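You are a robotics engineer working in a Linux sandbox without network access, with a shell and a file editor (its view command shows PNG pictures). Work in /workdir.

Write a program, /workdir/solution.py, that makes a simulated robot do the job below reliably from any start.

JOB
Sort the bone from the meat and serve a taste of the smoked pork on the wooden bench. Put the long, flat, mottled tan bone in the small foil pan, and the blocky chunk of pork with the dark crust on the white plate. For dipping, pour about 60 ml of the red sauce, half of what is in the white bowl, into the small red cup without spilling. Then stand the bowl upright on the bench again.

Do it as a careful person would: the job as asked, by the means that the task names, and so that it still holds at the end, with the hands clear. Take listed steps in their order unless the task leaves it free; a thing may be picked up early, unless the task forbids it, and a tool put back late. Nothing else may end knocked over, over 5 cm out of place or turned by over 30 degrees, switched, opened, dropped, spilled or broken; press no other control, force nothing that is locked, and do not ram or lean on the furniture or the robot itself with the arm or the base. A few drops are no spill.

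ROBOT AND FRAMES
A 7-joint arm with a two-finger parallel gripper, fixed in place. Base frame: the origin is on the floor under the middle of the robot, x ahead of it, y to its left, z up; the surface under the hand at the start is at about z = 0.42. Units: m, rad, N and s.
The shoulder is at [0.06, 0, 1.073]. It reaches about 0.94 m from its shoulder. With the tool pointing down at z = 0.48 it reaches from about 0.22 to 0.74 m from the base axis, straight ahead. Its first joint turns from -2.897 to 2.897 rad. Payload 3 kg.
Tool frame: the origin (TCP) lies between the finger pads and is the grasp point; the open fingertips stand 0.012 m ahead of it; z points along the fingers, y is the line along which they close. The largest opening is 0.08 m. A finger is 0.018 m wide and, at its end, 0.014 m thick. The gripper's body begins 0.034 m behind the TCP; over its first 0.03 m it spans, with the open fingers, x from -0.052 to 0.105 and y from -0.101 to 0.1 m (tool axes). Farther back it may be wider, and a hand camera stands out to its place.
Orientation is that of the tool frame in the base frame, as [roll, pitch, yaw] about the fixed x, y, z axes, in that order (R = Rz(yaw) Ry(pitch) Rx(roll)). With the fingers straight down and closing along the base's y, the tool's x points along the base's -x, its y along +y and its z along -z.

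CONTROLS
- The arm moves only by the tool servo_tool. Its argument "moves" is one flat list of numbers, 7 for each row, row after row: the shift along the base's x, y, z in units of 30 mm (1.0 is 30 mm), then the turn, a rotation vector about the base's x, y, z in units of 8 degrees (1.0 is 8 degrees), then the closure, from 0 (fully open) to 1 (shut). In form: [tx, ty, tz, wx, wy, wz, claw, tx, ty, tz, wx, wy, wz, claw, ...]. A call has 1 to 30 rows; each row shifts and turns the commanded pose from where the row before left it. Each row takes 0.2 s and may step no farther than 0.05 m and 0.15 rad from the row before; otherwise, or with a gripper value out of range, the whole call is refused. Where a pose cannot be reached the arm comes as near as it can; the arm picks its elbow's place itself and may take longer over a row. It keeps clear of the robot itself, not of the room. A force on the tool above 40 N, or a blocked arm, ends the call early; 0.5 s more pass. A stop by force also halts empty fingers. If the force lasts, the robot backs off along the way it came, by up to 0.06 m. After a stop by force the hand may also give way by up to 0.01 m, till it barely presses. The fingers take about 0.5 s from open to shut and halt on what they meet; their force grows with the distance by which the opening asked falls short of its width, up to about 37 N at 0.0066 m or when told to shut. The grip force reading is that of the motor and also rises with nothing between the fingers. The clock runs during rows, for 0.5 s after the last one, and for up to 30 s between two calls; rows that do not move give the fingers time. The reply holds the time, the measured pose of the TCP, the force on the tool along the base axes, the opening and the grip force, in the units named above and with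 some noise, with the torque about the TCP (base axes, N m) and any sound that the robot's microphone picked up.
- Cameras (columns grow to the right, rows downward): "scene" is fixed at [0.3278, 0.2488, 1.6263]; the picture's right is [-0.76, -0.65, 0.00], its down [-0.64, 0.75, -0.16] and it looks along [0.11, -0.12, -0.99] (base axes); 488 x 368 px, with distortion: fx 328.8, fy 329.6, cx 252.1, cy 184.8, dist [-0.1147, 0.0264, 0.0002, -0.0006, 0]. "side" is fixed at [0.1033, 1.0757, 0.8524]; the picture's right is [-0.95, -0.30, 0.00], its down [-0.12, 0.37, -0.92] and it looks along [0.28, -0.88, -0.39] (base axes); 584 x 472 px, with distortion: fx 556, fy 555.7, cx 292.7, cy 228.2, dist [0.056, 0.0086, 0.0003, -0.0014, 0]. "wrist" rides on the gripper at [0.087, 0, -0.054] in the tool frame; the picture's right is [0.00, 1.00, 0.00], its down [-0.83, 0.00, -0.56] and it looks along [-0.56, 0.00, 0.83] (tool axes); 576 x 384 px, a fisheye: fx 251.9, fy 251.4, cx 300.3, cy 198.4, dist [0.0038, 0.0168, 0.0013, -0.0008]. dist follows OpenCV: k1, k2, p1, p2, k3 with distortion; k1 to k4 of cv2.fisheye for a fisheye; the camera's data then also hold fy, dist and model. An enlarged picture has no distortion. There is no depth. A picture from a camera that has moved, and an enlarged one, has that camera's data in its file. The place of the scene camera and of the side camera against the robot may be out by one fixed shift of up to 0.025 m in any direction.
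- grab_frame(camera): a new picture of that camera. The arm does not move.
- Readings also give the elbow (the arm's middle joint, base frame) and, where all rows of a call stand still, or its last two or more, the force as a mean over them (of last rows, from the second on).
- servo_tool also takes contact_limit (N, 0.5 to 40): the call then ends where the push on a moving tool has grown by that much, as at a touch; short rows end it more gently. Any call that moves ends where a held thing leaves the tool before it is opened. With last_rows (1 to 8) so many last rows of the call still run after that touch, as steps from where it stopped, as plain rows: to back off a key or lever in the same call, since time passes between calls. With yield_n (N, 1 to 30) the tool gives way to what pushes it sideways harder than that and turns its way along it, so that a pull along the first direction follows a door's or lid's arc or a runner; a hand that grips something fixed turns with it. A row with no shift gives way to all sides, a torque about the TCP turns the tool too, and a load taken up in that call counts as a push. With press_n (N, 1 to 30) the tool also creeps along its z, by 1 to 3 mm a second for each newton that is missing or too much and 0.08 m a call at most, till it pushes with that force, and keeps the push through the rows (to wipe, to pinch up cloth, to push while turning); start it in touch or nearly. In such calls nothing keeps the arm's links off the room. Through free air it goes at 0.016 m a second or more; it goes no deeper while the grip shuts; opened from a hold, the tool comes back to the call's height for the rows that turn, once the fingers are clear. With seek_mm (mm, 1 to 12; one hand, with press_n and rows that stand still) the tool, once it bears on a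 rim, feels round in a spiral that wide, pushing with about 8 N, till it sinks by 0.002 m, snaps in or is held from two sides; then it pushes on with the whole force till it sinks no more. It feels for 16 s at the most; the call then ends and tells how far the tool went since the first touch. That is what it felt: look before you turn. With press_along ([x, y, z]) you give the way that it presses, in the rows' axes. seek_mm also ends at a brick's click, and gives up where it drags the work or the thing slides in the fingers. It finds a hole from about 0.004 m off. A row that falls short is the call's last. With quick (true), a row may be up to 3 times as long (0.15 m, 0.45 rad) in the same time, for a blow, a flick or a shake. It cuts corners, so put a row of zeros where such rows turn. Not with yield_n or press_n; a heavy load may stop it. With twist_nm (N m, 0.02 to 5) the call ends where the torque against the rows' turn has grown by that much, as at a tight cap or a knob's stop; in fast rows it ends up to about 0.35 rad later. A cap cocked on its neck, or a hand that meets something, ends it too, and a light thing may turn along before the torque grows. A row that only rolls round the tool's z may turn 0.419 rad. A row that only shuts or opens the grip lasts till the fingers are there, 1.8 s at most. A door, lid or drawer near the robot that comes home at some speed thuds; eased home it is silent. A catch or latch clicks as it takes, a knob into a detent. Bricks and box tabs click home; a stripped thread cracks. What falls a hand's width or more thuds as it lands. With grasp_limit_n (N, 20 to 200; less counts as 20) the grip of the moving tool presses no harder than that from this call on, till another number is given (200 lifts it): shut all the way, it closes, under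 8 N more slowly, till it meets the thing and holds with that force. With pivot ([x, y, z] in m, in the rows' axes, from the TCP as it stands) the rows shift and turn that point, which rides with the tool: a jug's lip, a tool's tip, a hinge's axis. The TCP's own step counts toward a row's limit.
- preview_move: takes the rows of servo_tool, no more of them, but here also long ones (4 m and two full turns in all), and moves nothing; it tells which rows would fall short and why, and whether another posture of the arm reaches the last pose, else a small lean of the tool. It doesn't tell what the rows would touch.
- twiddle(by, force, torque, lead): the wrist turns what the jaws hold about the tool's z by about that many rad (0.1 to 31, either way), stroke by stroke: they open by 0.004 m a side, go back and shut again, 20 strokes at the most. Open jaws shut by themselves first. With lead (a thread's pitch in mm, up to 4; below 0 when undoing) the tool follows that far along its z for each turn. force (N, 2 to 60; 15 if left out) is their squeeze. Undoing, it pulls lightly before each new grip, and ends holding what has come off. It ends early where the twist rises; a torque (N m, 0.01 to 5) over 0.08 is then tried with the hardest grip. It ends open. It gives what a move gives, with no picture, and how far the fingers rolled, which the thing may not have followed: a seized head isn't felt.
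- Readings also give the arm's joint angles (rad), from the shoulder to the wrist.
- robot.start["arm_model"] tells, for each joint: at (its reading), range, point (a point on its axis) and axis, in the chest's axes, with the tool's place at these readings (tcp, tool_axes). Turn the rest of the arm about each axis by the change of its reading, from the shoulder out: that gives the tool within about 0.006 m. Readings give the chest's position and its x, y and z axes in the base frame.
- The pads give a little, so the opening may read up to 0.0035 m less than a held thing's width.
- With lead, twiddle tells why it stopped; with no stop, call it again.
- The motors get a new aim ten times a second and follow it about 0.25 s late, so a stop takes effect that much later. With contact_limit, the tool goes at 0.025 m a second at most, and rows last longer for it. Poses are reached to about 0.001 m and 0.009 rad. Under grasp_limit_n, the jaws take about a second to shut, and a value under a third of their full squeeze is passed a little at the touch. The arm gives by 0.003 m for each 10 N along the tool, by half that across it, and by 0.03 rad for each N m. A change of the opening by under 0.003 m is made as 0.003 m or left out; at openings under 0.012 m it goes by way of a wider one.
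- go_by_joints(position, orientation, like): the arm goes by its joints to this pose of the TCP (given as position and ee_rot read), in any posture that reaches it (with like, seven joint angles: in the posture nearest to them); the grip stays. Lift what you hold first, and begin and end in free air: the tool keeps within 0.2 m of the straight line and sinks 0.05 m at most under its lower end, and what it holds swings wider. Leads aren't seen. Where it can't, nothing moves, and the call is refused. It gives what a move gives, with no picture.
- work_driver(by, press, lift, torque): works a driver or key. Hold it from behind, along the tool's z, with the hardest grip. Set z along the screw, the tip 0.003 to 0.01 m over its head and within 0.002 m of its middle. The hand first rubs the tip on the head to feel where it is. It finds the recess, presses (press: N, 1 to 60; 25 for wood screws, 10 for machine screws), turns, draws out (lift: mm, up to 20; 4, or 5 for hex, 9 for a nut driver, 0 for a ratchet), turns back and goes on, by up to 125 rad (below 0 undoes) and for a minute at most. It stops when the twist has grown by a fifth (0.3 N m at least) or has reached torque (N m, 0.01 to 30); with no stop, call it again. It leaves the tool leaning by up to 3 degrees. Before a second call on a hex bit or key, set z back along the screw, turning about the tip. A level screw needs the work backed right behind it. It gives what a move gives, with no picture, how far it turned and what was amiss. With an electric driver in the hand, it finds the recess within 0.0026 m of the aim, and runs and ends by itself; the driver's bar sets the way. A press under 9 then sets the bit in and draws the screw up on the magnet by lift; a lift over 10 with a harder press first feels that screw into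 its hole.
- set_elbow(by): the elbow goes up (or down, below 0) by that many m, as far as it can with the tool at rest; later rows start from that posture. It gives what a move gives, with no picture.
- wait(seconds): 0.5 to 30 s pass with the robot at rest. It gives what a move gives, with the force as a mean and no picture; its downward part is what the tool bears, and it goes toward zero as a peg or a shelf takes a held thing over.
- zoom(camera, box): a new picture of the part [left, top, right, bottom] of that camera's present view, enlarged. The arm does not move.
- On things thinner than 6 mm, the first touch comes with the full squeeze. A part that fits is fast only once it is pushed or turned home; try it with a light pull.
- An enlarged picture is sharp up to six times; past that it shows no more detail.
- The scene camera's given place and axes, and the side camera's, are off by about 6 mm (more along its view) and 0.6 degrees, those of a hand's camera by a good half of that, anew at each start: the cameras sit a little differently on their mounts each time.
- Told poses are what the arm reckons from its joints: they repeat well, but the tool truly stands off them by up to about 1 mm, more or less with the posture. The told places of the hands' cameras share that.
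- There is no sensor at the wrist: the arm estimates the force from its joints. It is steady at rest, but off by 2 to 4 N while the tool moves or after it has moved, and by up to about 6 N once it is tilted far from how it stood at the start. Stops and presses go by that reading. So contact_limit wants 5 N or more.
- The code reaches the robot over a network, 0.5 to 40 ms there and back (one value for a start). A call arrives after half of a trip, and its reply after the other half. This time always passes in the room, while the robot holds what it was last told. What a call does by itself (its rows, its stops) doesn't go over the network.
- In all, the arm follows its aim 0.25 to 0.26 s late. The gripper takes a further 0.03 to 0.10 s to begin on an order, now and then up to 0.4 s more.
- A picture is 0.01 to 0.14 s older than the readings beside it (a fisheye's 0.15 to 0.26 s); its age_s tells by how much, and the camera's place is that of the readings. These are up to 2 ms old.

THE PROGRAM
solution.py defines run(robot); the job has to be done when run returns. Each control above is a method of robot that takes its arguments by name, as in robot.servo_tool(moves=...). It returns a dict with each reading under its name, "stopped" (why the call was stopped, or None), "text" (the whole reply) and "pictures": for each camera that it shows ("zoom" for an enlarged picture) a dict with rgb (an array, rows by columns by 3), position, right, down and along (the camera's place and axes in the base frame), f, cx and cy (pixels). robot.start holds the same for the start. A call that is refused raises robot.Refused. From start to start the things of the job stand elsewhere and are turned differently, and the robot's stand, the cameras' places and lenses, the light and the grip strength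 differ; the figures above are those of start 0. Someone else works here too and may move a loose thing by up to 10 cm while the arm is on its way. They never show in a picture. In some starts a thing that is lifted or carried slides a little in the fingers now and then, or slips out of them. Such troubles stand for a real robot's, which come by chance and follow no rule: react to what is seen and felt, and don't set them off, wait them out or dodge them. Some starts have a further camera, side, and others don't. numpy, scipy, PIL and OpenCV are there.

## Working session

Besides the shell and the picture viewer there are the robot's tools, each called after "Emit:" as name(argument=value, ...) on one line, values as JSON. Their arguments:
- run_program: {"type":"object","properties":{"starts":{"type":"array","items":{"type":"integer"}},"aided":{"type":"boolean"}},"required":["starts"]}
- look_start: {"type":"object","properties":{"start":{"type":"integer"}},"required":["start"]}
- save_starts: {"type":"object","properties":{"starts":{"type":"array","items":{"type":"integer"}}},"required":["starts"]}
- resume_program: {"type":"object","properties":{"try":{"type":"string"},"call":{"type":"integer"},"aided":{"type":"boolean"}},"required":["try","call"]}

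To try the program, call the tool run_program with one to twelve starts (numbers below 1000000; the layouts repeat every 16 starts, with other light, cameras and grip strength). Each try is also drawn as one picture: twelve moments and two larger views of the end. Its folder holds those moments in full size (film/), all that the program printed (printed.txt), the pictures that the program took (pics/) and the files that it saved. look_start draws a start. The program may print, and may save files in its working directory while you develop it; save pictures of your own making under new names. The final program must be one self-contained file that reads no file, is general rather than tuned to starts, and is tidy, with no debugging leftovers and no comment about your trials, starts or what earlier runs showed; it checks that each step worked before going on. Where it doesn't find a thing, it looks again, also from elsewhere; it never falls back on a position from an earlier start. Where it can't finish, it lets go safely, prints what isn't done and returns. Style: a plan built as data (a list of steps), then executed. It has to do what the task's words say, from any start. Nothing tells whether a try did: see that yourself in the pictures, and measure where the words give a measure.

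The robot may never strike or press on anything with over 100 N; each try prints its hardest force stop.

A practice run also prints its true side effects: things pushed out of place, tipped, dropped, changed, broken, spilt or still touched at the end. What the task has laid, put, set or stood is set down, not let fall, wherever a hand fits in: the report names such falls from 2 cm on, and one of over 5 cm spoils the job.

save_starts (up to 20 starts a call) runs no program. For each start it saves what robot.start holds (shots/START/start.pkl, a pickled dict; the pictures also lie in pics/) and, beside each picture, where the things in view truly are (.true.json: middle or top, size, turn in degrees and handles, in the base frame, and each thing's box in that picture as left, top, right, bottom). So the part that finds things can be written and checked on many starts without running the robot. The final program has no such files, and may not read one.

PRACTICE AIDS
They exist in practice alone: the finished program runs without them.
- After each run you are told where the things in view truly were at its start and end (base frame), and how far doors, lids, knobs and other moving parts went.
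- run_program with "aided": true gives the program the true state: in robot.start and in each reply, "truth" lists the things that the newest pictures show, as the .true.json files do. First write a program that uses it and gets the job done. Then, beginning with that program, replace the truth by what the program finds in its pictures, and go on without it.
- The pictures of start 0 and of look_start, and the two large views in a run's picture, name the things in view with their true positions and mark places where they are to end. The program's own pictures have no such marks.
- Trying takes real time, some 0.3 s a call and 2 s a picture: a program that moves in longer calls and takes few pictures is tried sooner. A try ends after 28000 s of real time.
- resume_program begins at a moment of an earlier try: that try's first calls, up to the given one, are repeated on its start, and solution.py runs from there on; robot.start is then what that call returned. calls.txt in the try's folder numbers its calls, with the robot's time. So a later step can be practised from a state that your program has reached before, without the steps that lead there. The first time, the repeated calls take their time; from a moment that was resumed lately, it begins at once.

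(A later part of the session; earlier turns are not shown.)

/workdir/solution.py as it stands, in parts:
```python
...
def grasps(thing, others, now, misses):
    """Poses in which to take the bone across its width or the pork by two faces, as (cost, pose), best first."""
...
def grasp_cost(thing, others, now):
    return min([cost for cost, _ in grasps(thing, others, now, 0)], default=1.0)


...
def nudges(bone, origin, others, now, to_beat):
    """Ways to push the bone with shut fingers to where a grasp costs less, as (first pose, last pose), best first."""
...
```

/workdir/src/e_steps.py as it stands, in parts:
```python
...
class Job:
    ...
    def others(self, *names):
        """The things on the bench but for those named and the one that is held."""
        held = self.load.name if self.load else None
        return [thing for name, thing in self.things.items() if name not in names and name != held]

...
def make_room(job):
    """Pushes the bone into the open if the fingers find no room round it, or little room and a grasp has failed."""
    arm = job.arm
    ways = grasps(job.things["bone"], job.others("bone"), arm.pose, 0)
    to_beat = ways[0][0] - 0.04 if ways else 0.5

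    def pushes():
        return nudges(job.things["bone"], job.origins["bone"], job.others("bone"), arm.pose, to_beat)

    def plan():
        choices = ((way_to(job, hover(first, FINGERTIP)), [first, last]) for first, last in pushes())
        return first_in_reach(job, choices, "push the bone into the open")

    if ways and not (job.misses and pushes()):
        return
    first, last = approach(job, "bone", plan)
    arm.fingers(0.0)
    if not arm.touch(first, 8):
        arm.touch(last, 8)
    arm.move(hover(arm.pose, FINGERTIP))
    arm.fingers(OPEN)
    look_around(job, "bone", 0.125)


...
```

```bash
cd /workdir; python3 - <<'P'
p='src/e_steps.py'; s=open(p).read()
old='''    ways = grasps(job.things["bone"], job.others("bone"), arm.pose, 0)
    to_beat = ways[0][0] - 0.04 if ways else 0.5

    def pushes():
        return nudges(job.things["bone"], job.origins["bone"], job.others("bone"), arm.pose, to_beat)
'''
new='''    cost = grasp_cost(job.things["bone"], job.others("bone"), arm.pose)

    def pushes():
        return nudges(job.things["bone"], job.origins["bone"], job.others("bone"), arm.pose, min(cost - 0.04, 0.5))
'''
assert old in s
s=s.replace(old,new).replace("    if ways and not (job.misses and pushes()):","    if cost < 0.5 and not (job.misses and pushes()):")
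open(p,'w').write(s)
P
dev/build.sh; awk 'length>125{print FILENAME": "FNR": "length}' solution.py; python3 -m pyflakes solution.py 2>&1 | head; cat src/a_geometry.py src/c_arm.py
```

```text
1406 lines
python3.13: No module named pyflakes
"""Puts the bone in the foil pan and the pork on the plate, then pours a measure of sauce into the cup.

The job is the list PLAN at the end of the file. Things are found with the wrist camera by matching
their shapes and colours in pictures laid flat on the bench. Units are m, rad, N and ml.
"""
from collections import Counter, namedtuple
from itertools import product

import cv2
import numpy as np
from scipy.spatial import ConvexHull
from scipy.spatial.transform import Rotation

Pose = namedtuple("Pose", "p R")
Thing = namedtuple("Thing", "name xy yaw base score")
Rim = namedtuple("Rim", "centre axis")
Load = namedtuple("Load", "name grip home gap")  # grip: its pose in the tool frame; home: where it was taken from

UP = np.array([0.0, 0.0, 1.0])
BENCH = 0.42
SHOULDER = np.array([0.06, 0.0, 1.073])
STAND = np.array([0.16, 0.2, 0.74])  # a front corner of the top of the robot's stand
UPPER_ARM, FOREARM, FOREARM_KINK = 0.3266, 0.3928, 0.2116
WRIST, HAND = 0.088, 0.207  # from the wrist across to the tool's axis, and along that to the TCP
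OPEN = 0.08
SHUT = 0.0015  # below this opening the fingers are empty
OPENING = {"bone": 0.066, "pork": OPEN, "bowl": 0.04}  # with which the fingers go round a thing, or the bowl's wall
RELEASE = 0.014  # how much wider the fingers go to let go in a dish
# The largest shift and turn in a row: with an empty hand, with food and with the bowl of sauce.
BRISK, STEADY, GENTLE = (0.045, 0.135), (0.025, 0.1), (0.003, 0.016)
FINGERTIP = 0.012
SQUEEZE = 20.0
PINCH = 0.02  # how far under the bowl's rim the TCP goes; the fingertips stay over the sauce
HOLD = 0.018  # the least of the bowl's wall that the fingers are to cover
OVERHEAD = 0.502  # a height that clears everything on the bench

DISH = {"bone": "pan", "pork": "plate"}
MEASURE, LEEWAY = 60.0, 10.0
UNSEEN = 14.0  # so much sauce may cling to the walls or be misread; more has been spilt
TRIES = 8
TILT_STEP, DRAIN = np.radians(3), 4.0  # the bowl is tilted step by step, then drains for so many seconds
# The score from which a sighting counts.
SURE = {"pan": 0.18, "plate": 0.2, "bowl": 0.25, "cup": 0.4, "bone": 0.35, "pork": 0.16}
PLATE_GLOW = np.float32([-0.06, -0.08, 0.0])  # how the light thrown back by the plate pales what lies on it
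# Places to search the bench from: azimuth in degrees, distance from the shoulder's axis, height.
SWEEPS = [[(-35, 0.38, 0.72), (0, 0.38, 0.72), (35, 0.38, 0.72)],
          [(55, 0.5, 0.7), (20, 0.55, 0.7), (-20, 0.55, 0.7), (-55, 0.5, 0.7)],
          [(-65, 0.33, 0.78), (-20, 0.33, 0.78), (20, 0.33, 0.78), (65, 0.33, 0.78)]]

RADIUS = {"bowl": 0.075, "cup": 0.045, "plate": 0.1}
HEIGHT = {"bowl": 0.061, "cup": 0.046, "plate": 0.02, "pan": 0.05, "pork": 0.054, "bone": 0.014}
# Height of a dish's surface against the signed distance from its outline.
HOLLOW = {"pan": ([-0.034, -0.011, 0.0], [0.002, 0.05, 0.05]),
          "plate": ([-0.04, -0.02, 0.0], [0.009, 0.013, 0.02])}
# Radius against height over the foot.
INSIDE = {"bowl": ([0.0085, 0.0095, 0.011, 0.0132, 0.0164, 0.021, 0.0246, 0.033, 0.042, 0.061],
                   [0.0, 0.028, 0.036, 0.044, 0.051, 0.0565, 0.0593, 0.0645, 0.068, 0.0722]),
          "cup": ([0.0078, 0.046], [0.0382, 0.039])}
BRIM = {"bowl": 0.045, "cup": 0.0335}  # the highest sauce level to look for; over it the cup has a ledge
BOWL_OUTSIDE = ([0.0, 0.007, 0.0105, 0.016, 0.023, 0.032, 0.042, 0.052, 0.061],
                [0.034, 0.034, 0.045, 0.055, 0.062, 0.0668, 0.070, 0.0725, 0.075])
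BONE_HOLDS = np.linspace(-0.04, 0.01, 6)  # where to take it along its length; the wide half gives too little hold
# Where a fingertip begins to push the bone, in the bone's frame, and along which bearing.
NUDGES = [([0.008, -0.025, 0.002], np.pi / 2), ([0.008, 0.025, 0.002], -np.pi / 2),
          ([-0.075, 0.0, 0.002], 0.0), ([0.075, 0.0, 0.002], np.pi)]
BOWL_FLARE = np.radians(14)
PLAY = np.array([[0.0012, 0.0004, 0.0012], [0.016, 0.03, 0.008]])  # how the pinched bowl shifts and turns, in tool axes
CUP_LINING = 0.0432  # the radius at which the white of the cup's rim meets its red


class Trouble(Exception):
    """A step did not work out."""


# ---------------------------------------------------------------- geometry

def ramp(x, low, high):
    return np.clip((x - low) / (high - low), 0.0, 1.0)


def wrap(angle, period=2 * np.pi):
    return (angle + period / 2) % period - period / 2


def toward(angle):
    """Level unit vector(s) with the given bearing."""
    return np.stack([np.cos(angle), np.sin(angle), np.zeros_like(angle)], -1)


def at(xy, z):
    return np.array([xy[0], xy[1], z])


def azimuth(p):
    return np.arctan2(p[..., 1] - SHOULDER[1], p[..., 0] - SHOULDER[0])


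def extent(p):
    return np.hypot(p[..., 0] - SHOULDER[0], p[..., 1] - SHOULDER[1])


def polar(angle, radius, z):
    return at(SHOULDER + radius * toward(angle), z)


def pointing_down(heading):
    """Fingers down, with the wrist camera looking along the heading."""
    return Rotation.from_rotvec(np.multiply.outer(heading, UP)) * Rotation.from_euler("y", np.pi)


def tipped(bearing, angle):
    """The turn that tips an upright axis toward the bearing."""
    return Rotation.from_rotvec(np.asarray(angle)[..., None] * np.cross(UP, toward(bearing)))


def heading_of(pose):
    across = pose.R.apply([0.0, 1.0, 0.0])
    return azimuth(pose.p) + wrap(np.arctan2(-across[..., 0], across[..., 1]) - azimuth(pose.p))


def raised(pose, z):
    return Pose(at(pose.p, z), pose.R)


def backed(pose, distance):
    return Pose(pose.p - distance * pose.R.apply(UP), pose.R)


def compose(a, b):
    return Pose(a.p + a.R.apply(b.p), a.R * b.R)


def inverse(pose):
    return Pose(-pose.R.inv().apply(pose.p), pose.R.inv())


def frame(foot, yaw):
    """The pose of an upright thing."""
    return Pose(foot, Rotation.from_rotvec(np.multiply.outer(yaw, UP)))


def carried(pose, points):
    """Points of a frame at each of its poses."""
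    return pose.p[..., None, :] + points @ pose.R.inv().as_matrix()


def circle(rim, radius, angles):
    first = np.cross([0.0, 1.0, 0.0], rim.axis)
    first /= np.linalg.norm(first)
    spokes = np.cos(angles)[:, None] * first + np.sin(angles)[:, None] * np.cross(rim.axis, first)
    return rim.centre + np.multiply.outer(radius, spokes)


def rim_of(thing):
    return Rim(at(thing.xy, thing.base + HEIGHT[thing.name]), UP)


def section(rim, name, height):
    """A vessel's cross-section at a height over its foot."""
    return Rim(rim.centre + (height - HEIGHT[name]) * rim.axis, rim.axis)


def outline(name, x, y, yaw):
    """Signed distance from a thing's outline seen from above. The bone's yaw points to its wide end."""
    if name in RADIUS:
        return np.hypot(x, y) - RADIUS[name]
    u, v = x * np.cos(yaw) + y * np.sin(yaw), y * np.cos(yaw) - x * np.sin(yaw)
    length, width, corner = {"pan": (0.11, 0.08, 0.035), "pork": (0.025, 0.025, 0.004),
                             "bone": (0.067, bone_width(u) / 2, 0.009)}[name]
    du, dv = np.abs(u) - length + corner, np.abs(v) - width + corner
    return np.hypot(np.maximum(du, 0), np.maximum(dv, 0)) + np.minimum(np.maximum(du, dv), 0) - corner


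def bone_width(along):
    return np.interp(along, [-0.067, 0.05], [0.020, 0.048])


def distance_from(thing, points):
    return outline(thing.name, points[..., 0] - thing.xy[0], points[..., 1] - thing.xy[1], thing.yaw)


def surface(things, points, margin):
    """Height of the highest thing within the margin of each point."""
    top = np.full(points.shape[:-1], BENCH)
    for thing in things:
        d = distance_from(thing, points)
        height = np.interp(d + margin, *HOLLOW[thing.name]) if thing.name in HOLLOW else HEIGHT[thing.name]
        top = np.maximum(top, np.where(d < margin, thing.base + height, BENCH))
    return top


def sauce_up_to(name, level):
    """What an upright vessel holds up to a height over its foot."""
    z = np.linspace(INSIDE[name][0][0], max(level, INSIDE[name][0][0]), 100)
    return float(np.mean(np.pi * np.interp(z, *INSIDE[name]) ** 2) * (z[-1] - z[0]) * 1e6)


def bowl_keeps(tilt):
    """What the bowl can hold at a tilt."""
    heights, radii = INSIDE["bowl"]
    z = np.linspace(heights[0], heights[-1], 200)[1:]
    r = np.interp(z, heights, radii)
    chord = np.clip((radii[-1] - (heights[-1] - z) / np.tan(max(tilt, 1e-3))) / r, -1, 1)
    segments = r * r * (np.arccos(chord) - chord * np.sqrt(1 - chord ** 2))
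    return float(segments.mean() * (heights[-1] - heights[0]) * 1e6)


def tilt_keeping(ml):
    tilts = np.radians(np.arange(72.0, 5.0, -1.0))
    return float(np.interp(ml, [bowl_keeps(t) for t in tilts], tilts))


def hand_boxes(opening):
    """The hand as boxes (low corner, high corner) in the tool frame."""
    half = opening / 2
    boxes = [([-0.022, -0.101, -0.1], [0.022, 0.101, -0.034])]
    for low, high in (([-0.009, half, -0.014], [0.009, half + 0.014, 0.012]),
                      ([-0.011, half, -0.034], [0.011, half + 0.026, -0.012])):
        boxes += [(low, high), ([low[0], -high[1], low[2]], [high[0], -low[1], high[2]])]
    return np.array(boxes)


# ---------------------------------------------------------------- the arm

def blend(start, goal, share):
    """A pose on the way from one to the other, which turns about the vertical and keeps away from the robot's column."""
    swing = heading_of(goal) - heading_of(start)
    lean = (frame(0, -swing).R * goal.R * start.R.inv()).as_rotvec()
    p = start.p + share * (goal.p - start.p)
    return Pose(polar(azimuth(p), max(extent(p), min(extent(start.p), extent(goal.p), 0.36)), p[2]),
                frame(0, share * swing).R * Rotation.from_rotvec(share * lean) * start.R)


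def between(start, goal, step, turn):
    """Poses that ease from one to the other, no farther apart than the step and the turn."""
    marks = [blend(start, goal, share) for share in np.linspace(0, 1, 21)]
    rows = max(max(np.linalg.norm(b.p - a.p) / step, (b.R * a.R.inv()).magnitude() / turn) for a, b in zip(marks, marks[1:]))
    return [blend(start, goal, s * s * (3 - 2 * s)) for s in np.linspace(0, 1, int(30 * rows) + 2)[1:]]


def alike(one, other):
    """Whether both ends of the hand are at about the same places in two poses."""
    return all(np.linalg.norm(backed(one, d).p - backed(other, d).p) < 0.03 for d in (0.0, HAND))


class Arm:
    def __init__(self, robot):
        self.robot, self.state, self.claw = robot, robot.start, 0.0
        self.pace, self.blocked = BRISK, []  # blocked: poses at which the arm could not go on

    @property
    def pose(self):
        return Pose(np.array(self.state["position"]), Rotation.from_euler("xyz", self.state["ee_rot"]))

    @property
    def gap(self):
        return self.state["finger_gap"]

    def rows(self, poses):
        rows = []
        for last, pose in zip([self.pose] + poses, poses):
            rows += [*((pose.p - last.p) / 0.03), *((pose.R * last.R.inv()).as_rotvec() / np.radians(8)), self.claw]
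        return [float(value) for value in rows]

    def reaches(self, poses):
        legs = list(zip(poses[:1] + poses, poses))
        if any(alike(pose, stuck) for stuck in self.blocked for leg in legs for pose in between(*leg, *STEADY)):
            return False
        path = [p for a, b in zip([self.pose] + poses, poses) for p in between(a, b, 0.45, 1.4)]
        path = path if len(path) <= 30 else poses
        try:
            return "would fall short" not in self.robot.preview_move(moves=self.rows(path))
        except self.robot.Refused:
            return False

    def follow(self, poses, **options):
        """Runs through the poses and tells whether that was stopped."""
        for first in range(0, len(poses), 30):
            part = poses[first:first + 30]
            self.state = self.robot.servo_tool(moves=self.rows(part), **options)
            if self.state["stopped"]:
                return True
            if np.linalg.norm(self.pose.p - part[-1].p) > 0.012 or (self.pose.R * part[-1].R.inv()).magnitude() > 0.08:
                self.blocked.append(self.pose)
                raise Trouble("the arm fell short of a pose")
        return False

    def move(self, *goals):
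        path = [p for a, b in zip((self.pose,) + goals, goals) for p in between(a, b, *self.pace)]
        if self.follow(path + path[-1:]):
            why, here = self.state["stopped"], self.pose
            if "robot's body" in why:
                self.blocked.append(here)
                self.follow(between(here, Pose(here.p + 0.03 * toward(azimuth(here.p)), here.R), *self.pace))
            raise Trouble("a move was " + why.split(";")[0])

    def touch(self, goal, force, step=0.003):
        """Feels its way straight to the goal and tells whether it met something."""
        start = self.pose
        count = int(np.linalg.norm(goal.p - start.p) / step + 2)
        turn = (goal.R * start.R.inv()).as_rotvec()
        return self.follow([Pose(start.p + s * (goal.p - start.p), Rotation.from_rotvec(s * turn) * start.R)
                            for s in np.linspace(0, 1, count + 1)[1:]], contact_limit=force)

    def fingers(self, opening, rows=3):
        """Takes the fingers to an opening over a number of rows; where their tips catch, they go on a little higher."""
        for attempt in range(3):
            claws = 1 - np.clip(np.linspace(self.gap, np.clip(opening, 0, OPEN), rows + 1), 0, OPEN) / OPEN
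            if attempt:
                self.claw = float(claws[0])
                self.follow([raised(self.pose, self.pose.p[2] + 0.0008)])
            self.claw = float(claws[-1])
            moves = [value for claw in [*claws[1:], self.claw] for value in [0.0] * 6 + [float(claw)]]
            self.state = self.robot.servo_tool(moves=moves, grasp_limit_n=SQUEEZE)
            if not self.state["stopped"]:
                return

    def rest(self, seconds):
        self.state = self.robot.wait(seconds=seconds)
```

```bash
cd /workdir; cat src/b_vision.py
```

```text
# ---------------------------------------------------------------- pictures

def log_colour(rgb):
    """Red over green, green over blue and brightness, as logarithms."""
    logs = np.log(rgb.astype(np.float32) + 6)
    return np.stack([logs[..., 0] - logs[..., 1], logs[..., 1] - logs[..., 2], logs.mean(-1)], -1)


def bench_colour(pictures):
    """The colour of the sunlit wood that fills most of the pictures."""
    pixels = np.concatenate([cv2.blur(p["rgb"], (3, 3))[:len(p["rgb"]) * 2 // 3:2, ::2].reshape(-1, 3) for p in pictures])
    colours = log_colour(pixels[pixels.sum(1) > 90])
    light = np.percentile(colours[:, 2], 70)
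    return np.append(np.median(colours[np.abs(colours[:, 2] - light) < 0.2, :2], 0), light).astype(np.float32)


class Camera:
    """Projects points. The mount is a correction of the camera's told place, in its own axes."""

    def __init__(self, picture, mount=np.zeros(3)):
        self.data = picture
        self.axes = np.stack([picture["right"], picture["down"], picture["along"]], 1)
        self.position = picture["position"] + self.axes @ mount

    def project(self, points):
        """Columns, rows, and whether each point falls in the picture."""
        x, y, z = np.moveaxis((points - self.position) @ self.axes, -1, 0)
        off_axis = np.arctan2(np.hypot(x, y), z)
        model, k = self.data.get("model"), self.data.get("dist")
        if model == "fisheye":
            t = off_axis ** 2
            scale = off_axis * (1 + t * (k[0] + t * (k[1] + t * (k[2] + t * k[3])))) / (np.hypot(x, y) + 1e-9)
            a, b, ahead = x * scale, y * scale, off_axis < 1.1
        else:
            a, b, ahead = x / np.maximum(z, 1e-3), y / np.maximum(z, 1e-3), off_axis < (0.85 if model else 1.12)
            if model:
                r = a * a + b * b
                gain = 1 + r * (k[0] + r * (k[1] + r * k[4]))
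                a, b = (a * gain + 2 * k[2] * a * b + k[3] * (r + 2 * a * a),
                        b * gain + 2 * k[3] * a * b + k[2] * (r + 2 * b * b))
        column = self.data["cx"] + self.data["f"] * a
        row = self.data["cy"] + self.data.get("fy", self.data["f"]) * b
        rows, columns = self.data["rgb"].shape[:2]
        return column, row, ahead & (column > 1) & (row > 1) & (column < columns - 2) & (row < rows - 2)


class View(Camera):
    """A picture whose colours are measured against the bench's, without the parts that the hand and its load hide."""

    def __init__(self, picture, white, mount=np.zeros(3), tool=None, boxes=(), bowl=None):
        super().__init__(picture, mount)
        self.white, self.tool, self.boxes, self.bowl = white, tool, boxes, bowl

    def through(self, points, rim, radius):
        """Whether the lines of sight to the points pass through a disc."""
        rays = points - self.position
        share = (rim.centre - self.position) @ rim.axis / (rays @ rim.axis + 1e-12)
        miss = np.linalg.norm(self.position + share[..., None] * rays - rim.centre, axis=-1)
        return (share > 0) & (share < 1) & (miss < radius)

    def clear(self, points):
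        """Whether the lines of sight to the points miss the boxes of the tool frame and a held bowl."""
        free = np.ones(points.shape[:-1], bool)
        if self.tool is not None:
            eye = self.tool.R.inv().apply(self.position - self.tool.p)
            scale = 1 / ((points - self.position) @ self.tool.R.as_matrix() + 1e-12)
            for low, high in self.boxes:
                one, other = (low - 0.002 - eye) * scale, (high + 0.002 - eye) * scale
                enter, leave = np.minimum(one, other).max(-1), np.maximum(one, other).min(-1)
                free &= (enter > leave) | (enter > 1) | (leave < 0)
        if self.bowl is not None:
            for height, radius in zip(*BOWL_OUTSIDE):
                free &= ~self.through(points, section(self.bowl, "bowl", height), radius + 0.002)
        return free

    def sample(self, points, blur=0.7):
        """Colours at a two-dimensional array of points, and whether each is seen."""
        column, row, inside = self.project(points)
        smooth = cv2.GaussianBlur(self.data["rgb"].astype(np.float32), (0, 0), blur)
        colour = log_colour(cv2.remap(smooth, column.astype(np.float32), row.astype(np.float32), cv2.INTER_LINEAR))
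        colour -= self.white
        colour[..., :2] -= 0.04 * np.clip(colour[..., 2:], -1, 0)  # shade is bluer than sunlight
        return colour, inside & self.clear(points)

    def pixels(self, length, point):
        return self.data["f"] * length / np.linalg.norm(point - self.position)


def evidence(colour, kind):
    """How well each colour fits a kind of surface, from 0 to 1."""
    a, b, light = np.moveaxis(colour, -1, 0)
    if kind == "red":
        return ramp(a - 1.3 * b, 0.14, 0.28) * ramp(a, 0.05, 0.12)
    if kind == "tan":
        return ramp(a + b, 0.05, 0.15) * ramp(a - b, 0.11, 0.06)
    if kind == "meat":
        return ramp(a + b, 0.16, 0.3) * ramp(b, 0.02, 0.07) * ramp(a - b, -0.015, 0.025) * ramp(a, 0.6, 0.45)
    if kind == "pork":
        return np.maximum(evidence(colour, "meat"), ramp(light, -0.55, -0.95) * (0.5 + 0.5 * ramp(a - b, 0.04, 0.08)))
    return ramp(a + b, -0.08, -0.2) * ramp(light, -0.9, -0.5)  # foil, which mirrors the sky


class Layer:
    """A view laid flat on a level plane."""

    def __init__(self, view, xs, ys, z):
        self.step = xs[1] - xs[0]
        points = np.stack(np.broadcast_arrays(xs[:, None], ys[None, :], z), -1)
        blur = np.clip(0.5 * view.pixels(self.step, points[len(xs) // 2, len(ys) // 2]), 0.7, 4.0)
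        self.colour, seen = view.sample(points, blur)
        self.bearing = np.arctan2(view.position[1] - points[..., 1], view.position[0] - points[..., 0])
        self.seen = cv2.erode(seen.astype(np.uint8), np.ones((3, 3), np.uint8)).astype(np.float32)
        dx, dy = np.gradient(self.colour * np.float32([1.5, 1.5, 1.0]), axis=(0, 1))
        strength = (dx * dx + dy * dy).sum(-1) + 0.04 ** 2
        self.edges = (dx * dx - dy * dy).sum(-1) / strength, 2 * (dx * dy).sum(-1) / strength

    def total(self, image, kernel):
        return cv2.filter2D((image * self.seen).astype(np.float32), -1, kernel.astype(np.float32),
                            borderType=cv2.BORDER_CONSTANT)

    def band(self, d, low, high):
        return ramp(d, low - self.step / 2, low + self.step / 2) * ramp(d, high + self.step / 2, high - self.step / 2)

    def cover(self, kernel):
        return self.total(1.0, kernel) / kernel.sum()

    def mean(self, image, d, low, high):
        """The image's mean between two distances from an outline, for each place of the outline."""
        kernel = self.band(d, low, high)
        return self.total(image, kernel) / (kernel.sum() * np.maximum(self.cover(kernel), 0.3))

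    def facing(self, image, d, low, high):
        """Like the mean, but the side of the outline that faces the camera counts for it and the far side against."""
        kernel = self.band(d, low, high)
        nx, ny = np.array(np.gradient(d, self.step)) * kernel / kernel.sum()
        return self.total(image * np.cos(self.bearing), nx) + self.total(image * np.sin(self.bearing), ny)

    def edge(self, d, inset):
        """How well the picture's edges follow an outline, and the part of the outline that is seen."""
        kernel = np.exp(-0.5 * ((d + inset) / max(0.6 * self.step, 0.0011)) ** 2)
        nx, ny = np.gradient(d, self.step)
        agree = self.total(self.edges[0], kernel * (nx * nx - ny * ny)) + self.total(self.edges[1], kernel * 2 * nx * ny)
        cover = self.cover(kernel)
        return np.maximum(agree, 0) / (kernel.sum() * np.maximum(cover, 0.4)), cover


def match(name, view, xs, ys, yaws, base):
    """The thing's fit at each yaw and place, from 0 to 1, and how much of it the view would show there."""
    top = Layer(view, xs, ys, base + HEIGHT[name] - {"pork": 0.006, "bone": 0.005}.get(name, 0.0))
    size = {"pan": 0.14, "plate": 0.115, "bowl": 0.08, "bone": 0.09}.get(name, 0.058)
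    grid = np.arange(-int(size / top.step), int(size / top.step) + 1) * top.step
    light = top.colour[..., 2]
    kind = evidence(top.colour, {"bone": "tan", "pan": "foil"}.get(name, "red"))
    if name == "pork":
        foot = Layer(view, xs, ys, base + 0.002)
        colours = [layer.colour - PLATE_GLOW * (base > BENCH) for layer in (top, foot)]
        kind = np.minimum(*(evidence(colour, "pork") for colour in colours))
        top_meat, foot_meat = (evidence(colour, "meat") for colour in colours)
    fits, covers = [], []
    for yaw in yaws:
        d = outline(name, grid[:, None], grid[None, :], yaw)
        edge, cover = top.edge(d, {"bowl": 0.001, "cup": 0.002}.get(name, 0.0))
        if name == "bowl":
            fit = edge * ramp(top.mean(kind, d, -1, -0.012), 0.04, 0.2)
        elif name == "cup":
            near_wall = top.mean(kind, d, -0.003, 0.006) + top.facing(kind, d, -0.003, 0.006)
            far_lining = top.mean(kind, d, -0.01, -0.005) - top.facing(kind, d, -0.01, -0.005)
            fit = edge * ramp(near_wall - far_lining, 0.0, 0.2)
        elif name == "plate":
            fit = edge * ramp(top.mean(light, d, -0.014, -0.003) - top.mean(light, d, 0.003, 0.014), 0.08, 0.3)
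        elif name == "pan":
            fit = edge * ramp(top.mean(kind, d, -0.01, 0.0) - top.mean(kind, d, 0.003, 0.012), 0.05, 0.4)
        elif name == "bone":
            fit = (top.mean(kind, d, -1, 0.0) - top.mean(kind, d, 0.002, 0.016)) * (0.8 + 0.2 * edge)
        else:
            body = top.mean(kind, d, -1, 0.0) - 0.7 * top.mean(kind, d, 0.002, 0.014)
            faces = (foot.facing(foot_meat, d, -0.007, 0.0) - foot.facing(foot_meat, d, 0.0, 0.007)
                     + top.facing(top_meat, d, 0.0, 0.007) - top.facing(top_meat, d, -0.007, 0.0))
            fit = np.maximum(body, 0) * (0.2 + 1.57 * np.maximum(faces, 0)) * (0.8 + 0.4 * edge)
            fit *= ramp(foot.mean(foot_meat, d, -1, 0.0), 0.02, 0.1)
        fits.append(fit)
        covers.append(cover)
    return np.array(fits), np.array(covers)


def search(name, views, centre, reach, step, yaws, base):
    """The best place of a thing within the reach (along x and y) of the centre."""
    rim = {"pan": 0.14, "plate": 0.115}.get(name, 0.09)
    pad = int(rim / step)
    xs, ys = (centre[k] + step * np.arange(-int(reach[k] / step) - pad, int(reach[k] / step) + pad + 1) for k in (0, 1))
    total, weights = 0.0, 0.0
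    for view in views:
        fit, cover = match(name, view, xs, ys, yaws, base)
        aside = np.hypot(xs[:, None] - view.position[0], ys[None, :] - view.position[1]) / (view.position[2] - base)
        weight = ramp(cover, 0.15, 0.4) * (0.3 + 0.7 * cover) * ramp(aside, 3.0, 1.2)
        total, weights = total + weight * fit, weights + weight
    score = (total / np.maximum(weights, 0.55))[:, pad:-pad, pad:-pad]
    k, i, j = np.unravel_index(np.argmax(score), score.shape)
    return Thing(name, np.array([xs[pad + i], ys[pad + j]]), float(yaws[k]), base, float(score[k, i, j]))


def locate(name, views, centre, reach, base=BENCH):
    """A coarse search and then a fine one."""
    period, count = {"bone": (2 * np.pi, 36), "pan": (np.pi, 30), "pork": (np.pi / 2, 9)}.get(name, (0.0, 1))
    rough = search(name, views, centre, reach, 0.003 if name == "cup" else 0.004, np.arange(count) * period / count, base)
    yaws = rough.yaw + np.linspace(-1, 1, 11 if period else 1) * period / count
    if name == "bone":
        yaws = np.concatenate([yaws, yaws + np.pi])
    step = 0.001 if len(views) == 1 else 0.002
    return search(name, views, rough.xy, (0.008, 0.008), step, yaws, base)


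def rim_edges(name, rim, eye, angles):
    """The edges that show on a vessel's rim, as (points at each angle, whether each shows from the eye)."""
    everywhere = np.ones(len(angles), bool)
    if name == "cup":
        return [(circle(rim, CUP_LINING, angles), everywhere)]
    heights = np.linspace(0.009, HEIGHT["bowl"], 80)
    radii = np.polyval(np.polyfit(*np.array(BOWL_OUTSIDE)[:, 2:], 4), heights)
    wall = np.array([circle(section(rim, name, z), r, angles) for z, r in zip(heights, radii)])
    normals = circle(rim, 1.0, angles) - rim.centre - np.gradient(radii, heights)[:, None, None] * rim.axis
    facing = ((normals * (eye - wall)).sum(-1) > 0).sum(0)
    belly = wall[-np.maximum(facing, 1), np.arange(len(angles))]
    return [(wall[-1], everywhere), (circle(rim, INSIDE[name][1][-1], angles), facing > 0), (belly, facing > 25)]


def fit_rim(view, name, rim, shift, turn=0.0, pivot=None):
    """How well a vessel's rim can follow the picture's edges, from 0 to 1, and the pose at which it does.

    The search spreads by the shift along the pivot's axes and by the turn about them, and narrows from round to round.
    """
    pivot = pivot or frame(rim.centre, 0.0)
    curves, shown = map(np.array, zip(*rim_edges(name, rim, view.position, np.linspace(0, 2 * np.pi, 120))))
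    column, row, inside = view.project(curves)
    seen = shown & inside & view.clear(curves)
    if seen[0].mean() < 0.15:
        return 0.0, rim
    outward = np.arctan2(np.gradient(column, axis=1), -np.gradient(row, axis=1))[seen][:, None]
    points = carried(inverse(pivot), curves[seen])
    random = np.random.default_rng(0)
    mean, spread = np.zeros(6), np.diag(np.append(np.broadcast_to(shift, 3), np.broadcast_to(turn, 3)) ** 2 + 1e-14)
    for blur in [width for width in (0.0016, 0.0008, 0.0004) if width < np.max(shift)]:
        sigma = max(view.pixels(blur, rim.centre), 0.8)
        slopes = np.gradient(cv2.GaussianBlur(log_colour(view.data["rgb"]) * np.float32(sigma), (0, 0), sigma), axis=(0, 1))
        for _ in range(6):
            trials = random.multivariate_normal(mean, spread, 600)
            poses = compose(pivot, Pose(trials[:, :3], Rotation.from_rotvec(trials[:, 3:])))
            column, row, _ = view.project(carried(poses, points))
            dy, dx = (cv2.remap(s, column.astype(np.float32), row.astype(np.float32), cv2.INTER_LINEAR) for s in slopes)
            across, along = dx * np.cos(outward) + dy * np.sin(outward), dy * np.cos(outward) - dx * np.sin(outward)
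            plain = np.linalg.norm(across, axis=-1) - 2 * np.linalg.norm(along, axis=-1)
            contrast = np.maximum(across[..., 0] if name == "cup" else plain, 0)
            fits = (contrast / (contrast + 0.02)).mean(1)
            best = np.argsort(-fits)[:30]
            spread = 0.3 * spread + 0.7 * (trials[best] - mean).T @ (trials[best] - mean) / len(best)
            mean = trials[best].mean(0)
    moved = compose(compose(pivot, Pose(mean[:3], Rotation.from_rotvec(mean[3:]))), inverse(pivot))
    return float(fits.max()), Rim(moved.p + moved.R.apply(rim.centre), moved.R.apply(rim.axis))


def sauce_in(view, name, rim):
    """The ml in an upright vessel, from the height at which its wall gives way to the sauce; None if that isn't seen."""
    heights, radii = INSIDE[name]
    levels = np.arange(heights[0] - 0.002, BRIM[name] + 0.002, 0.0002)
    angles = np.linspace(0, 2 * np.pi, 240)
    wall = np.array([circle(section(rim, name, z), np.interp(z, heights, radii), angles) for z in levels])
    colour, seen = view.sample(wall, max(view.pixels(0.0003, rim.centre), 0.7))
    seen &= view.through(wall, rim, radii[-1] - 0.001)
    pale = cv2.blur(colour[..., 2] - 2 * (colour[..., 0] - colour[..., 1]), (1, 7))
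    rise, seen = np.clip(pale[10:] - pale[:-10], -0.6, 0.6), seen[10:] & seen[:-10]
    step = cv2.blur((rise * seen).sum(1) / np.maximum(seen.sum(1), 40), (1, 5)).ravel()
    return sauce_up_to(name, levels[5 + np.argmax(step)]) if step.max() > 0.15 else None
```

```bash
cd /workdir; cp solution.py dev/solution_v4.py; tail -5 solution.py
```

```text
    job = Job(robot)
    for title, actions in PLAN:
        if not carry_out(job, title, actions):
            job.failed.append(title)
    print("Not done: " + "; ".join(job.failed) + "." if job.failed else "The job is done.")
```

Emit:
run_program(starts=[146,147,148,149,150,151,152,153,154,155,156,157])

```text
start 146: the program ran to its end; ended at 480 s after 208 calls; force stops 0; side effects: spilled 11 ml or g; something was spilt; picture: runs/066_start146/film.png
truly, at the start (base frame, m): shoulder bone middle [0.38, 0.331, 0.426], turned 0.0 degrees; small foil water pan middle [0.58, 0.331, 0.445], turned -90.0 degrees; piece of pork middle [0.552, 0.071, 0.447], turned 69.0 degrees; side plate middle [0.509, -0.326, 0.43], turned 142.0 degrees; sauce bowl middle [0.354, 0.138, 0.451], turned -103.0 degrees; ramekin middle [0.492, -0.07, 0.443], turned -146.0 degrees; right deck bench top [0.49, -0.25, 0.42], turned -90.0 degrees
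truly, at the end (base frame, m): shoulder bone middle [0.579, 0.336, 0.43], turned 74.0 degrees; small foil water pan middle [0.58, 0.331, 0.445], turned -90.0 degrees; piece of pork middle [0.51, -0.327, 0.453], turned 57.0 degrees; side plate middle [0.509, -0.326, 0.43], turned 142.0 degrees; sauce bowl middle [0.359, 0.094, 0.451], turned -114.0 degrees; ramekin middle [0.492, -0.07, 0.443], turned -146.0 degrees; right deck bench top [0.49, -0.25, 0.42], turned -90.0 degrees
Trying to pour the sauce and stand the bowl: a move was stopped in row 26: the held thing left the tool.
While letting go: the bowl slipped out of the fingers.
About 54 ml of sauce are in the cup and 37 ml in the bowl.
Not done: pour without spilling.

start 147: the program ran to its end; ended at 467 s after 188 calls; force stops 0; side effects: none; picture: runs/066_start147/film.png
truly, at the start (base frame, m): shoulder bone middle [0.462, 0.315, 0.426], turned -165.0 degrees; small foil water pan middle [0.661, 0.305, 0.445], turned -85.0 degrees; piece of pork middle [0.63, 0.021, 0.447], turned 51.0 degrees; side plate middle [0.573, -0.381, 0.43], turned 153.0 degrees; sauce bowl middle [0.441, 0.143, 0.451], turned -123.0 degrees; ramekin middle [0.508, -0.08, 0.443], turned 29.0 degrees; right deck bench top [0.54, -0.1, 0.42], turned -90.0 degrees
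truly, at the end (base frame, m): shoulder bone middle [0.661, 0.306, 0.43], turned 87.0 degrees; small foil water pan middle [0.661, 0.305, 0.445], turned -85.0 degrees; piece of pork middle [0.574, -0.378, 0.453], turned -36.0 degrees; side plate middle [0.573, -0.381, 0.43], turned 153.0 degrees; sauce bowl middle [0.442, 0.143, 0.451], turned -124.0 degrees; ramekin middle [0.508, -0.08, 0.443], turned 29.0 degrees; right deck bench top [0.54, -0.1, 0.42], turned -90.0 degrees
About 60 ml of sauce are in the cup and 50 ml in the bowl.
The job is done.

start 148: the program ran to its end; ended at 485 s after 215 calls; force stops 0; side effects: pork right bone was dropped, not set down; shoulder bone was let fall 8 cm into its place; picture: runs/066_start148/film.png
truly, at the start (base frame, m): shoulder bone middle [0.609, -0.038, 0.426], turned 41.0 degrees; small foil water pan middle [0.721, -0.17, 0.445], turned -135.0 degrees; piece of pork middle [0.545, -0.289, 0.447], turned -82.0 degrees; side plate middle [0.161, -0.519, 0.43], turned -63.0 degrees; sauce bowl middle [0.436, -0.175, 0.451], turned 55.0 degrees; ramekin middle [0.352, -0.358, 0.443], turned 47.0 degrees; right deck bench top [0.311, -0.452, 0.42], turned -135.0 degrees; meat claw middle [0.79, 0.083, 0.431], turned -135.0 degrees
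truly, at the end (base frame, m): shoulder bone middle [0.655, -0.123, 0.426], turned 31.0 degrees; small foil water pan middle [0.74, -0.198, 0.445], turned -126.0 degrees; piece of pork middle [0.161, -0.516, 0.453], turned -79.0 degrees; side plate middle [0.161, -0.519, 0.43], turned -63.0 degrees; sauce bowl middle [0.437, -0.176, 0.451], turned 62.0 degrees; ramekin middle [0.352, -0.358, 0.443], turned 47.0 degrees; right deck bench top [0.311, -0.452, 0.42], turned -135.0 degrees
Trying to put the bone in the foil pan: a move was stopped in row 9: the held thing left the tool.
While letting go: the bone slipped out of the fingers.
Trying to put the bone in the foil pan: no way to push the bone into the open is clear and in reach.
Trying to put the bone in the foil pan: no way to push the bone into the open is clear and in reach.
Trying to put the bone in the foil pan: no way to push the bone into the open is clear and in reach.
Trying to put the bone in the foil pan: no way to push the bone into the open is clear and in reach.
Trying to put the bone in the foil pan: no way to push the bone into the open is clear and in reach.
Trying to put the bone in the foil pan: no way to push the bone into the open is clear and in reach.
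Trying to put the bone in the foil pan: no way to push the bone into the open is clear and in reach.
About 60 ml of sauce are in the cup and 47 ml in the bowl.
Not done: put the bone in the foil pan.

start 149: the program ran to its end; ended at 429 s after 181 calls; force stops 0; side effects: none; picture: runs/066_start149/film.png
truly, at the start (base frame, m): shoulder bone middle [0.445, 0.293, 0.426], turned -87.0 degrees; small foil water pan middle [0.611, 0.421, 0.445], turned 11.0 degrees; piece of pork middle [0.545, 0.265, 0.447], turned 168.0 degrees; side plate middle [0.615, -0.348, 0.43], turned 93.0 degrees; sauce bowl middle [0.392, 0.062, 0.451], turned 136.0 degrees; ramekin middle [0.563, 0.009, 0.443], turned 65.0 degrees; right deck bench top [0.49, 0.15, 0.42], turned -90.0 degrees
truly, at the end (base frame, m): shoulder bone middle [0.612, 0.412, 0.43], turned 0.0 degrees; small foil water pan middle [0.611, 0.421, 0.445], turned 11.0 degrees; piece of pork middle [0.615, -0.354, 0.453], turned 58.0 degrees; side plate middle [0.615, -0.348, 0.43], turned 93.0 degrees; sauce bowl middle [0.394, 0.063, 0.451], turned 130.0 degrees; ramekin middle [0.563, 0.009, 0.443], turned 65.0 degrees; right deck bench top [0.49, 0.15, 0.42], turned -90.0 degrees
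About 56 ml of sauce are in the cup and 45 ml in the bowl.
The job is done.

start 150: the program ran to its end; ended at 468 s after 188 calls; force stops 0; side effects: none; picture: runs/066_start150/film.png
truly, at the start (base frame, m): shoulder bone middle [0.38, 0.437, 0.426], turned 0.0 degrees; small foil water pan middle [0.58, 0.437, 0.445], turned -90.0 degrees; piece of pork middle [0.623, 0.082, 0.447], turned 73.0 degrees; side plate middle [0.554, -0.351, 0.43], turned 2.0 degrees; sauce bowl middle [0.411, 0.159, 0.451], turned -49.0 degrees; ramekin middle [0.329, -0.067, 0.443], turned -100.0 degrees; right deck bench top [0.49, -0.15, 0.42], turned -90.0 degrees
truly, at the end (base frame, m): shoulder bone middle [0.582, 0.433, 0.43], turned 82.0 degrees; small foil water pan middle [0.58, 0.437, 0.445], turned -90.0 degrees; piece of pork middle [0.554, -0.352, 0.453], turned 59.0 degrees; side plate middle [0.554, -0.351, 0.43], turned 2.0 degrees; sauce bowl middle [0.412, 0.158, 0.451], turned -53.0 degrees; ramekin middle [0.329, -0.067, 0.443], turned -100.0 degrees; right deck bench top [0.49, -0.15, 0.42], turned -90.0 degrees
About 58 ml of sauce are in the cup and 49 ml in the bowl.
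The job is done.

start 151: the program ran to its end; ended at 417 s after 184 calls; force stops 0; side effects: shoulder bone was let fall 2 cm into its place; picture: runs/066_start151/film.png
truly, at the start (base frame, m): shoulder bone middle [0.336, 0.529, 0.426], turned 38.0 degrees; small foil water pan middle [0.542, 0.487, 0.445], turned -76.0 degrees; piece of pork middle [0.606, 0.186, 0.447], turned 171.0 degrees; side plate middle [0.54, -0.155, 0.43], turned 142.0 degrees; sauce bowl middle [0.442, 0.255, 0.451], turned -166.0 degrees; ramekin middle [0.399, 0.095, 0.443], turned -25.0 degrees; right deck bench top [0.49, 0.25, 0.42], turned -90.0 degrees
truly, at the end (base frame, m): shoulder bone middle [0.545, 0.481, 0.43], turned 77.0 degrees; small foil water pan middle [0.542, 0.487, 0.445], turned -76.0 degrees; piece of pork middle [0.541, -0.158, 0.453], turned 162.0 degrees; side plate middle [0.54, -0.155, 0.43], turned 142.0 degrees; sauce bowl middle [0.443, 0.256, 0.451], turned -163.0 degrees; ramekin middle [0.399, 0.095, 0.443], turned -25.0 degrees; right deck bench top [0.49, 0.25, 0.42], turned -90.0 degrees
About 59 ml of sauce are in the cup and 49 ml in the bowl.
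The job is done.

start 152: the program ran to its end; ended at 496 s after 201 calls; force stops 0; side effects: none; picture: runs/066_start152/film.png
truly, at the start (base frame, m): shoulder bone middle [0.41, 0.389, 0.426], turned -4.0 degrees; small foil water pan middle [0.63, 0.372, 0.445], turned -90.0 degrees; piece of pork middle [0.629, 0.143, 0.447], turned -42.0 degrees; side plate middle [0.432, -0.29, 0.43], turned -70.0 degrees; sauce bowl middle [0.444, 0.236, 0.451], turned -84.0 degrees; ramekin middle [0.398, 0.021, 0.443], turned -42.0 degrees; right deck bench top [0.54, -0.1, 0.42], turned -90.0 degrees
truly, at the end (base frame, m): shoulder bone middle [0.635, 0.364, 0.43], turned 85.0 degrees; small foil water pan middle [0.63, 0.372, 0.445], turned -90.0 degrees; piece of pork middle [0.43, -0.285, 0.453], turned -127.0 degrees; side plate middle [0.432, -0.29, 0.43], turned -70.0 degrees; sauce bowl middle [0.444, 0.238, 0.451], turned -81.0 degrees; ramekin middle [0.398, 0.021, 0.443], turned -42.0 degrees; right deck bench top [0.54, -0.1, 0.42], turned -90.0 degrees
About 60 ml of sauce are in the cup and 50 ml in the bowl.
The job is done.

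start 153: the program ran to its end; ended at 438 s after 184 calls; force stops 0; side effects: none; picture: runs/066_start153/film.png
truly, at the start (base frame, m): shoulder bone middle [0.355, 0.303, 0.426], turned 13.0 degrees; small foil water pan middle [0.58, 0.368, 0.445], turned -90.0 degrees; piece of pork middle [0.623, 0.056, 0.447], turned 49.0 degrees; side plate middle [0.384, -0.342, 0.43], turned 31.0 degrees; sauce bowl middle [0.417, 0.145, 0.451], turned 72.0 degrees; ramekin middle [0.486, -0.051, 0.443], turned -125.0 degrees; right deck bench top [0.49, -0.15, 0.42], turned -90.0 degrees
truly, at the end (base frame, m): shoulder bone middle [0.581, 0.374, 0.43], turned 87.0 degrees; small foil water pan middle [0.58, 0.368, 0.445], turned -90.0 degrees; piece of pork middle [0.386, -0.345, 0.453], turned 45.0 degrees; side plate middle [0.384, -0.342, 0.43], turned 31.0 degrees; sauce bowl middle [0.419, 0.144, 0.451], turned 73.0 degrees; ramekin middle [0.486, -0.051, 0.443], turned -125.0 degrees; right deck bench top [0.49, -0.15, 0.42], turned -90.0 degrees
About 56 ml of sauce are in the cup and 54 ml in the bowl.
The job is done.

start 154: the program ran to its end; ended at 461 s after 193 calls; force stops 1, the hardest at 40 N; side effects: none; picture: runs/066_start154/film.png
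truly, at the start (base frame, m): shoulder bone middle [0.567, 0.03, 0.426], turned -45.0 degrees; small foil water pan middle [0.709, -0.111, 0.445], turned -135.0 degrees; piece of pork middle [0.58, -0.211, 0.447], turned 138.0 degrees; side plate middle [0.195, -0.436, 0.43], turned -115.0 degrees; sauce bowl middle [0.429, -0.089, 0.451], turned 39.0 degrees; ramekin middle [0.33, -0.267, 0.443], turned 93.0 degrees; right deck bench top [0.241, -0.453, 0.42], turned -135.0 degrees
truly, at the end (base frame, m): shoulder bone middle [0.714, -0.106, 0.43], turned 33.0 degrees; small foil water pan middle [0.709, -0.111, 0.445], turned -135.0 degrees; piece of pork middle [0.195, -0.439, 0.453], turned 18.0 degrees; side plate middle [0.195, -0.436, 0.43], turned -115.0 degrees; sauce bowl middle [0.429, -0.089, 0.451], turned 48.0 degrees; ramekin middle [0.33, -0.267, 0.443], turned 93.0 degrees; right deck bench top [0.241, -0.453, 0.42], turned -135.0 degrees
About 63 ml of sauce are in the cup and 45 ml in the bowl.
The job is done.

start 155: the program ran to its end; ended at 488 s after 184 calls; force stops 0; side effects: none; picture: runs/066_start155/film.png
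truly, at the start (base frame, m): shoulder bone middle [0.336, 0.272, 0.426], turned -175.0 degrees; small foil water pan middle [0.619, 0.328, 0.445], turned 179.0 degrees; piece of pork middle [0.591, 0.147, 0.447], turned -129.0 degrees; side plate middle [0.591, -0.333, 0.43], turned -60.0 degrees; sauce bowl middle [0.447, 0.062, 0.451], turned 97.0 degrees; ramekin middle [0.337, -0.269, 0.443], turned -17.0 degrees; right deck bench top [0.49, 0.05, 0.42], turned -90.0 degrees
truly, at the end (base frame, m): shoulder bone middle [0.61, 0.328, 0.43], turned -180.0 degrees; small foil water pan middle [0.619, 0.328, 0.445], turned 179.0 degrees; piece of pork middle [0.594, -0.336, 0.453], turned 149.0 degrees; side plate middle [0.591, -0.333, 0.43], turned -60.0 degrees; sauce bowl middle [0.448, 0.061, 0.451], turned 96.0 degrees; ramekin middle [0.337, -0.269, 0.443], turned -17.0 degrees; right deck bench top [0.49, 0.05, 0.42], turned -90.0 degrees
About 55 ml of sauce are in the cup and 50 ml in the bowl.
The job is done.

start 156: the program ran to its end; ended at 448 s after 184 calls; force stops 0; side effects: none; picture: runs/066_start156/film.png
truly, at the start (base frame, m): shoulder bone middle [0.393, 0.121, 0.426], turned 123.0 degrees; small foil water pan middle [0.59, 0.118, 0.445], turned -7.0 degrees; piece of pork middle [0.629, -0.08, 0.447], turned -79.0 degrees; side plate middle [0.44, -0.484, 0.43], turned 76.0 degrees; sauce bowl middle [0.466, -0.149, 0.451], turned -177.0 degrees; ramekin middle [0.402, -0.294, 0.443], turned -79.0 degrees; right deck bench top [0.54, -0.15, 0.42], turned -90.0 degrees
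truly, at the end (base frame, m): shoulder bone middle [0.59, 0.117, 0.43], turned -8.0 degrees; small foil water pan middle [0.59, 0.118, 0.445], turned -7.0 degrees; piece of pork middle [0.438, -0.482, 0.453], turned -142.0 degrees; side plate middle [0.44, -0.484, 0.43], turned 76.0 degrees; sauce bowl middle [0.468, -0.15, 0.451], turned 177.0 degrees; ramekin middle [0.402, -0.294, 0.443], turned -79.0 degrees; right deck bench top [0.54, -0.15, 0.42], turned -90.0 degrees
About 57 ml of sauce are in the cup and 52 ml in the bowl.
The job is done.

start 157: the program ran to its end; ended at 499 s after 197 calls; force stops 0; side effects: none; picture: runs/066_start157/film.png
truly, at the start (base frame, m): shoulder bone middle [0.453, 0.403, 0.426], turned -99.0 degrees; small foil water pan middle [0.614, 0.324, 0.445], turned -85.0 degrees; piece of pork middle [0.696, -0.115, 0.447], turned 82.0 degrees; side plate middle [0.43, -0.244, 0.43], turned -90.0 degrees; sauce bowl middle [0.415, 0.122, 0.451], turned -176.0 degrees; ramekin middle [0.583, 0.027, 0.443], turned -11.0 degrees; right deck bench top [0.54, 0.1, 0.42], turned -90.0 degrees
truly, at the end (base frame, m): shoulder bone middle [0.614, 0.325, 0.43], turned 102.0 degrees; small foil water pan middle [0.614, 0.324, 0.445], turned -85.0 degrees; piece of pork middle [0.431, -0.245, 0.453], turned 60.0 degrees; side plate middle [0.43, -0.244, 0.43], turned -90.0 degrees; sauce bowl middle [0.415, 0.122, 0.451], turned -171.0 degrees; ramekin middle [0.583, 0.027, 0.443], turned -11.0 degrees; right deck bench top [0.54, 0.1, 0.42], turned -90.0 degrees
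About 62 ml of sauce are in the cup and 44 ml in the bowl.
The job is done.
```

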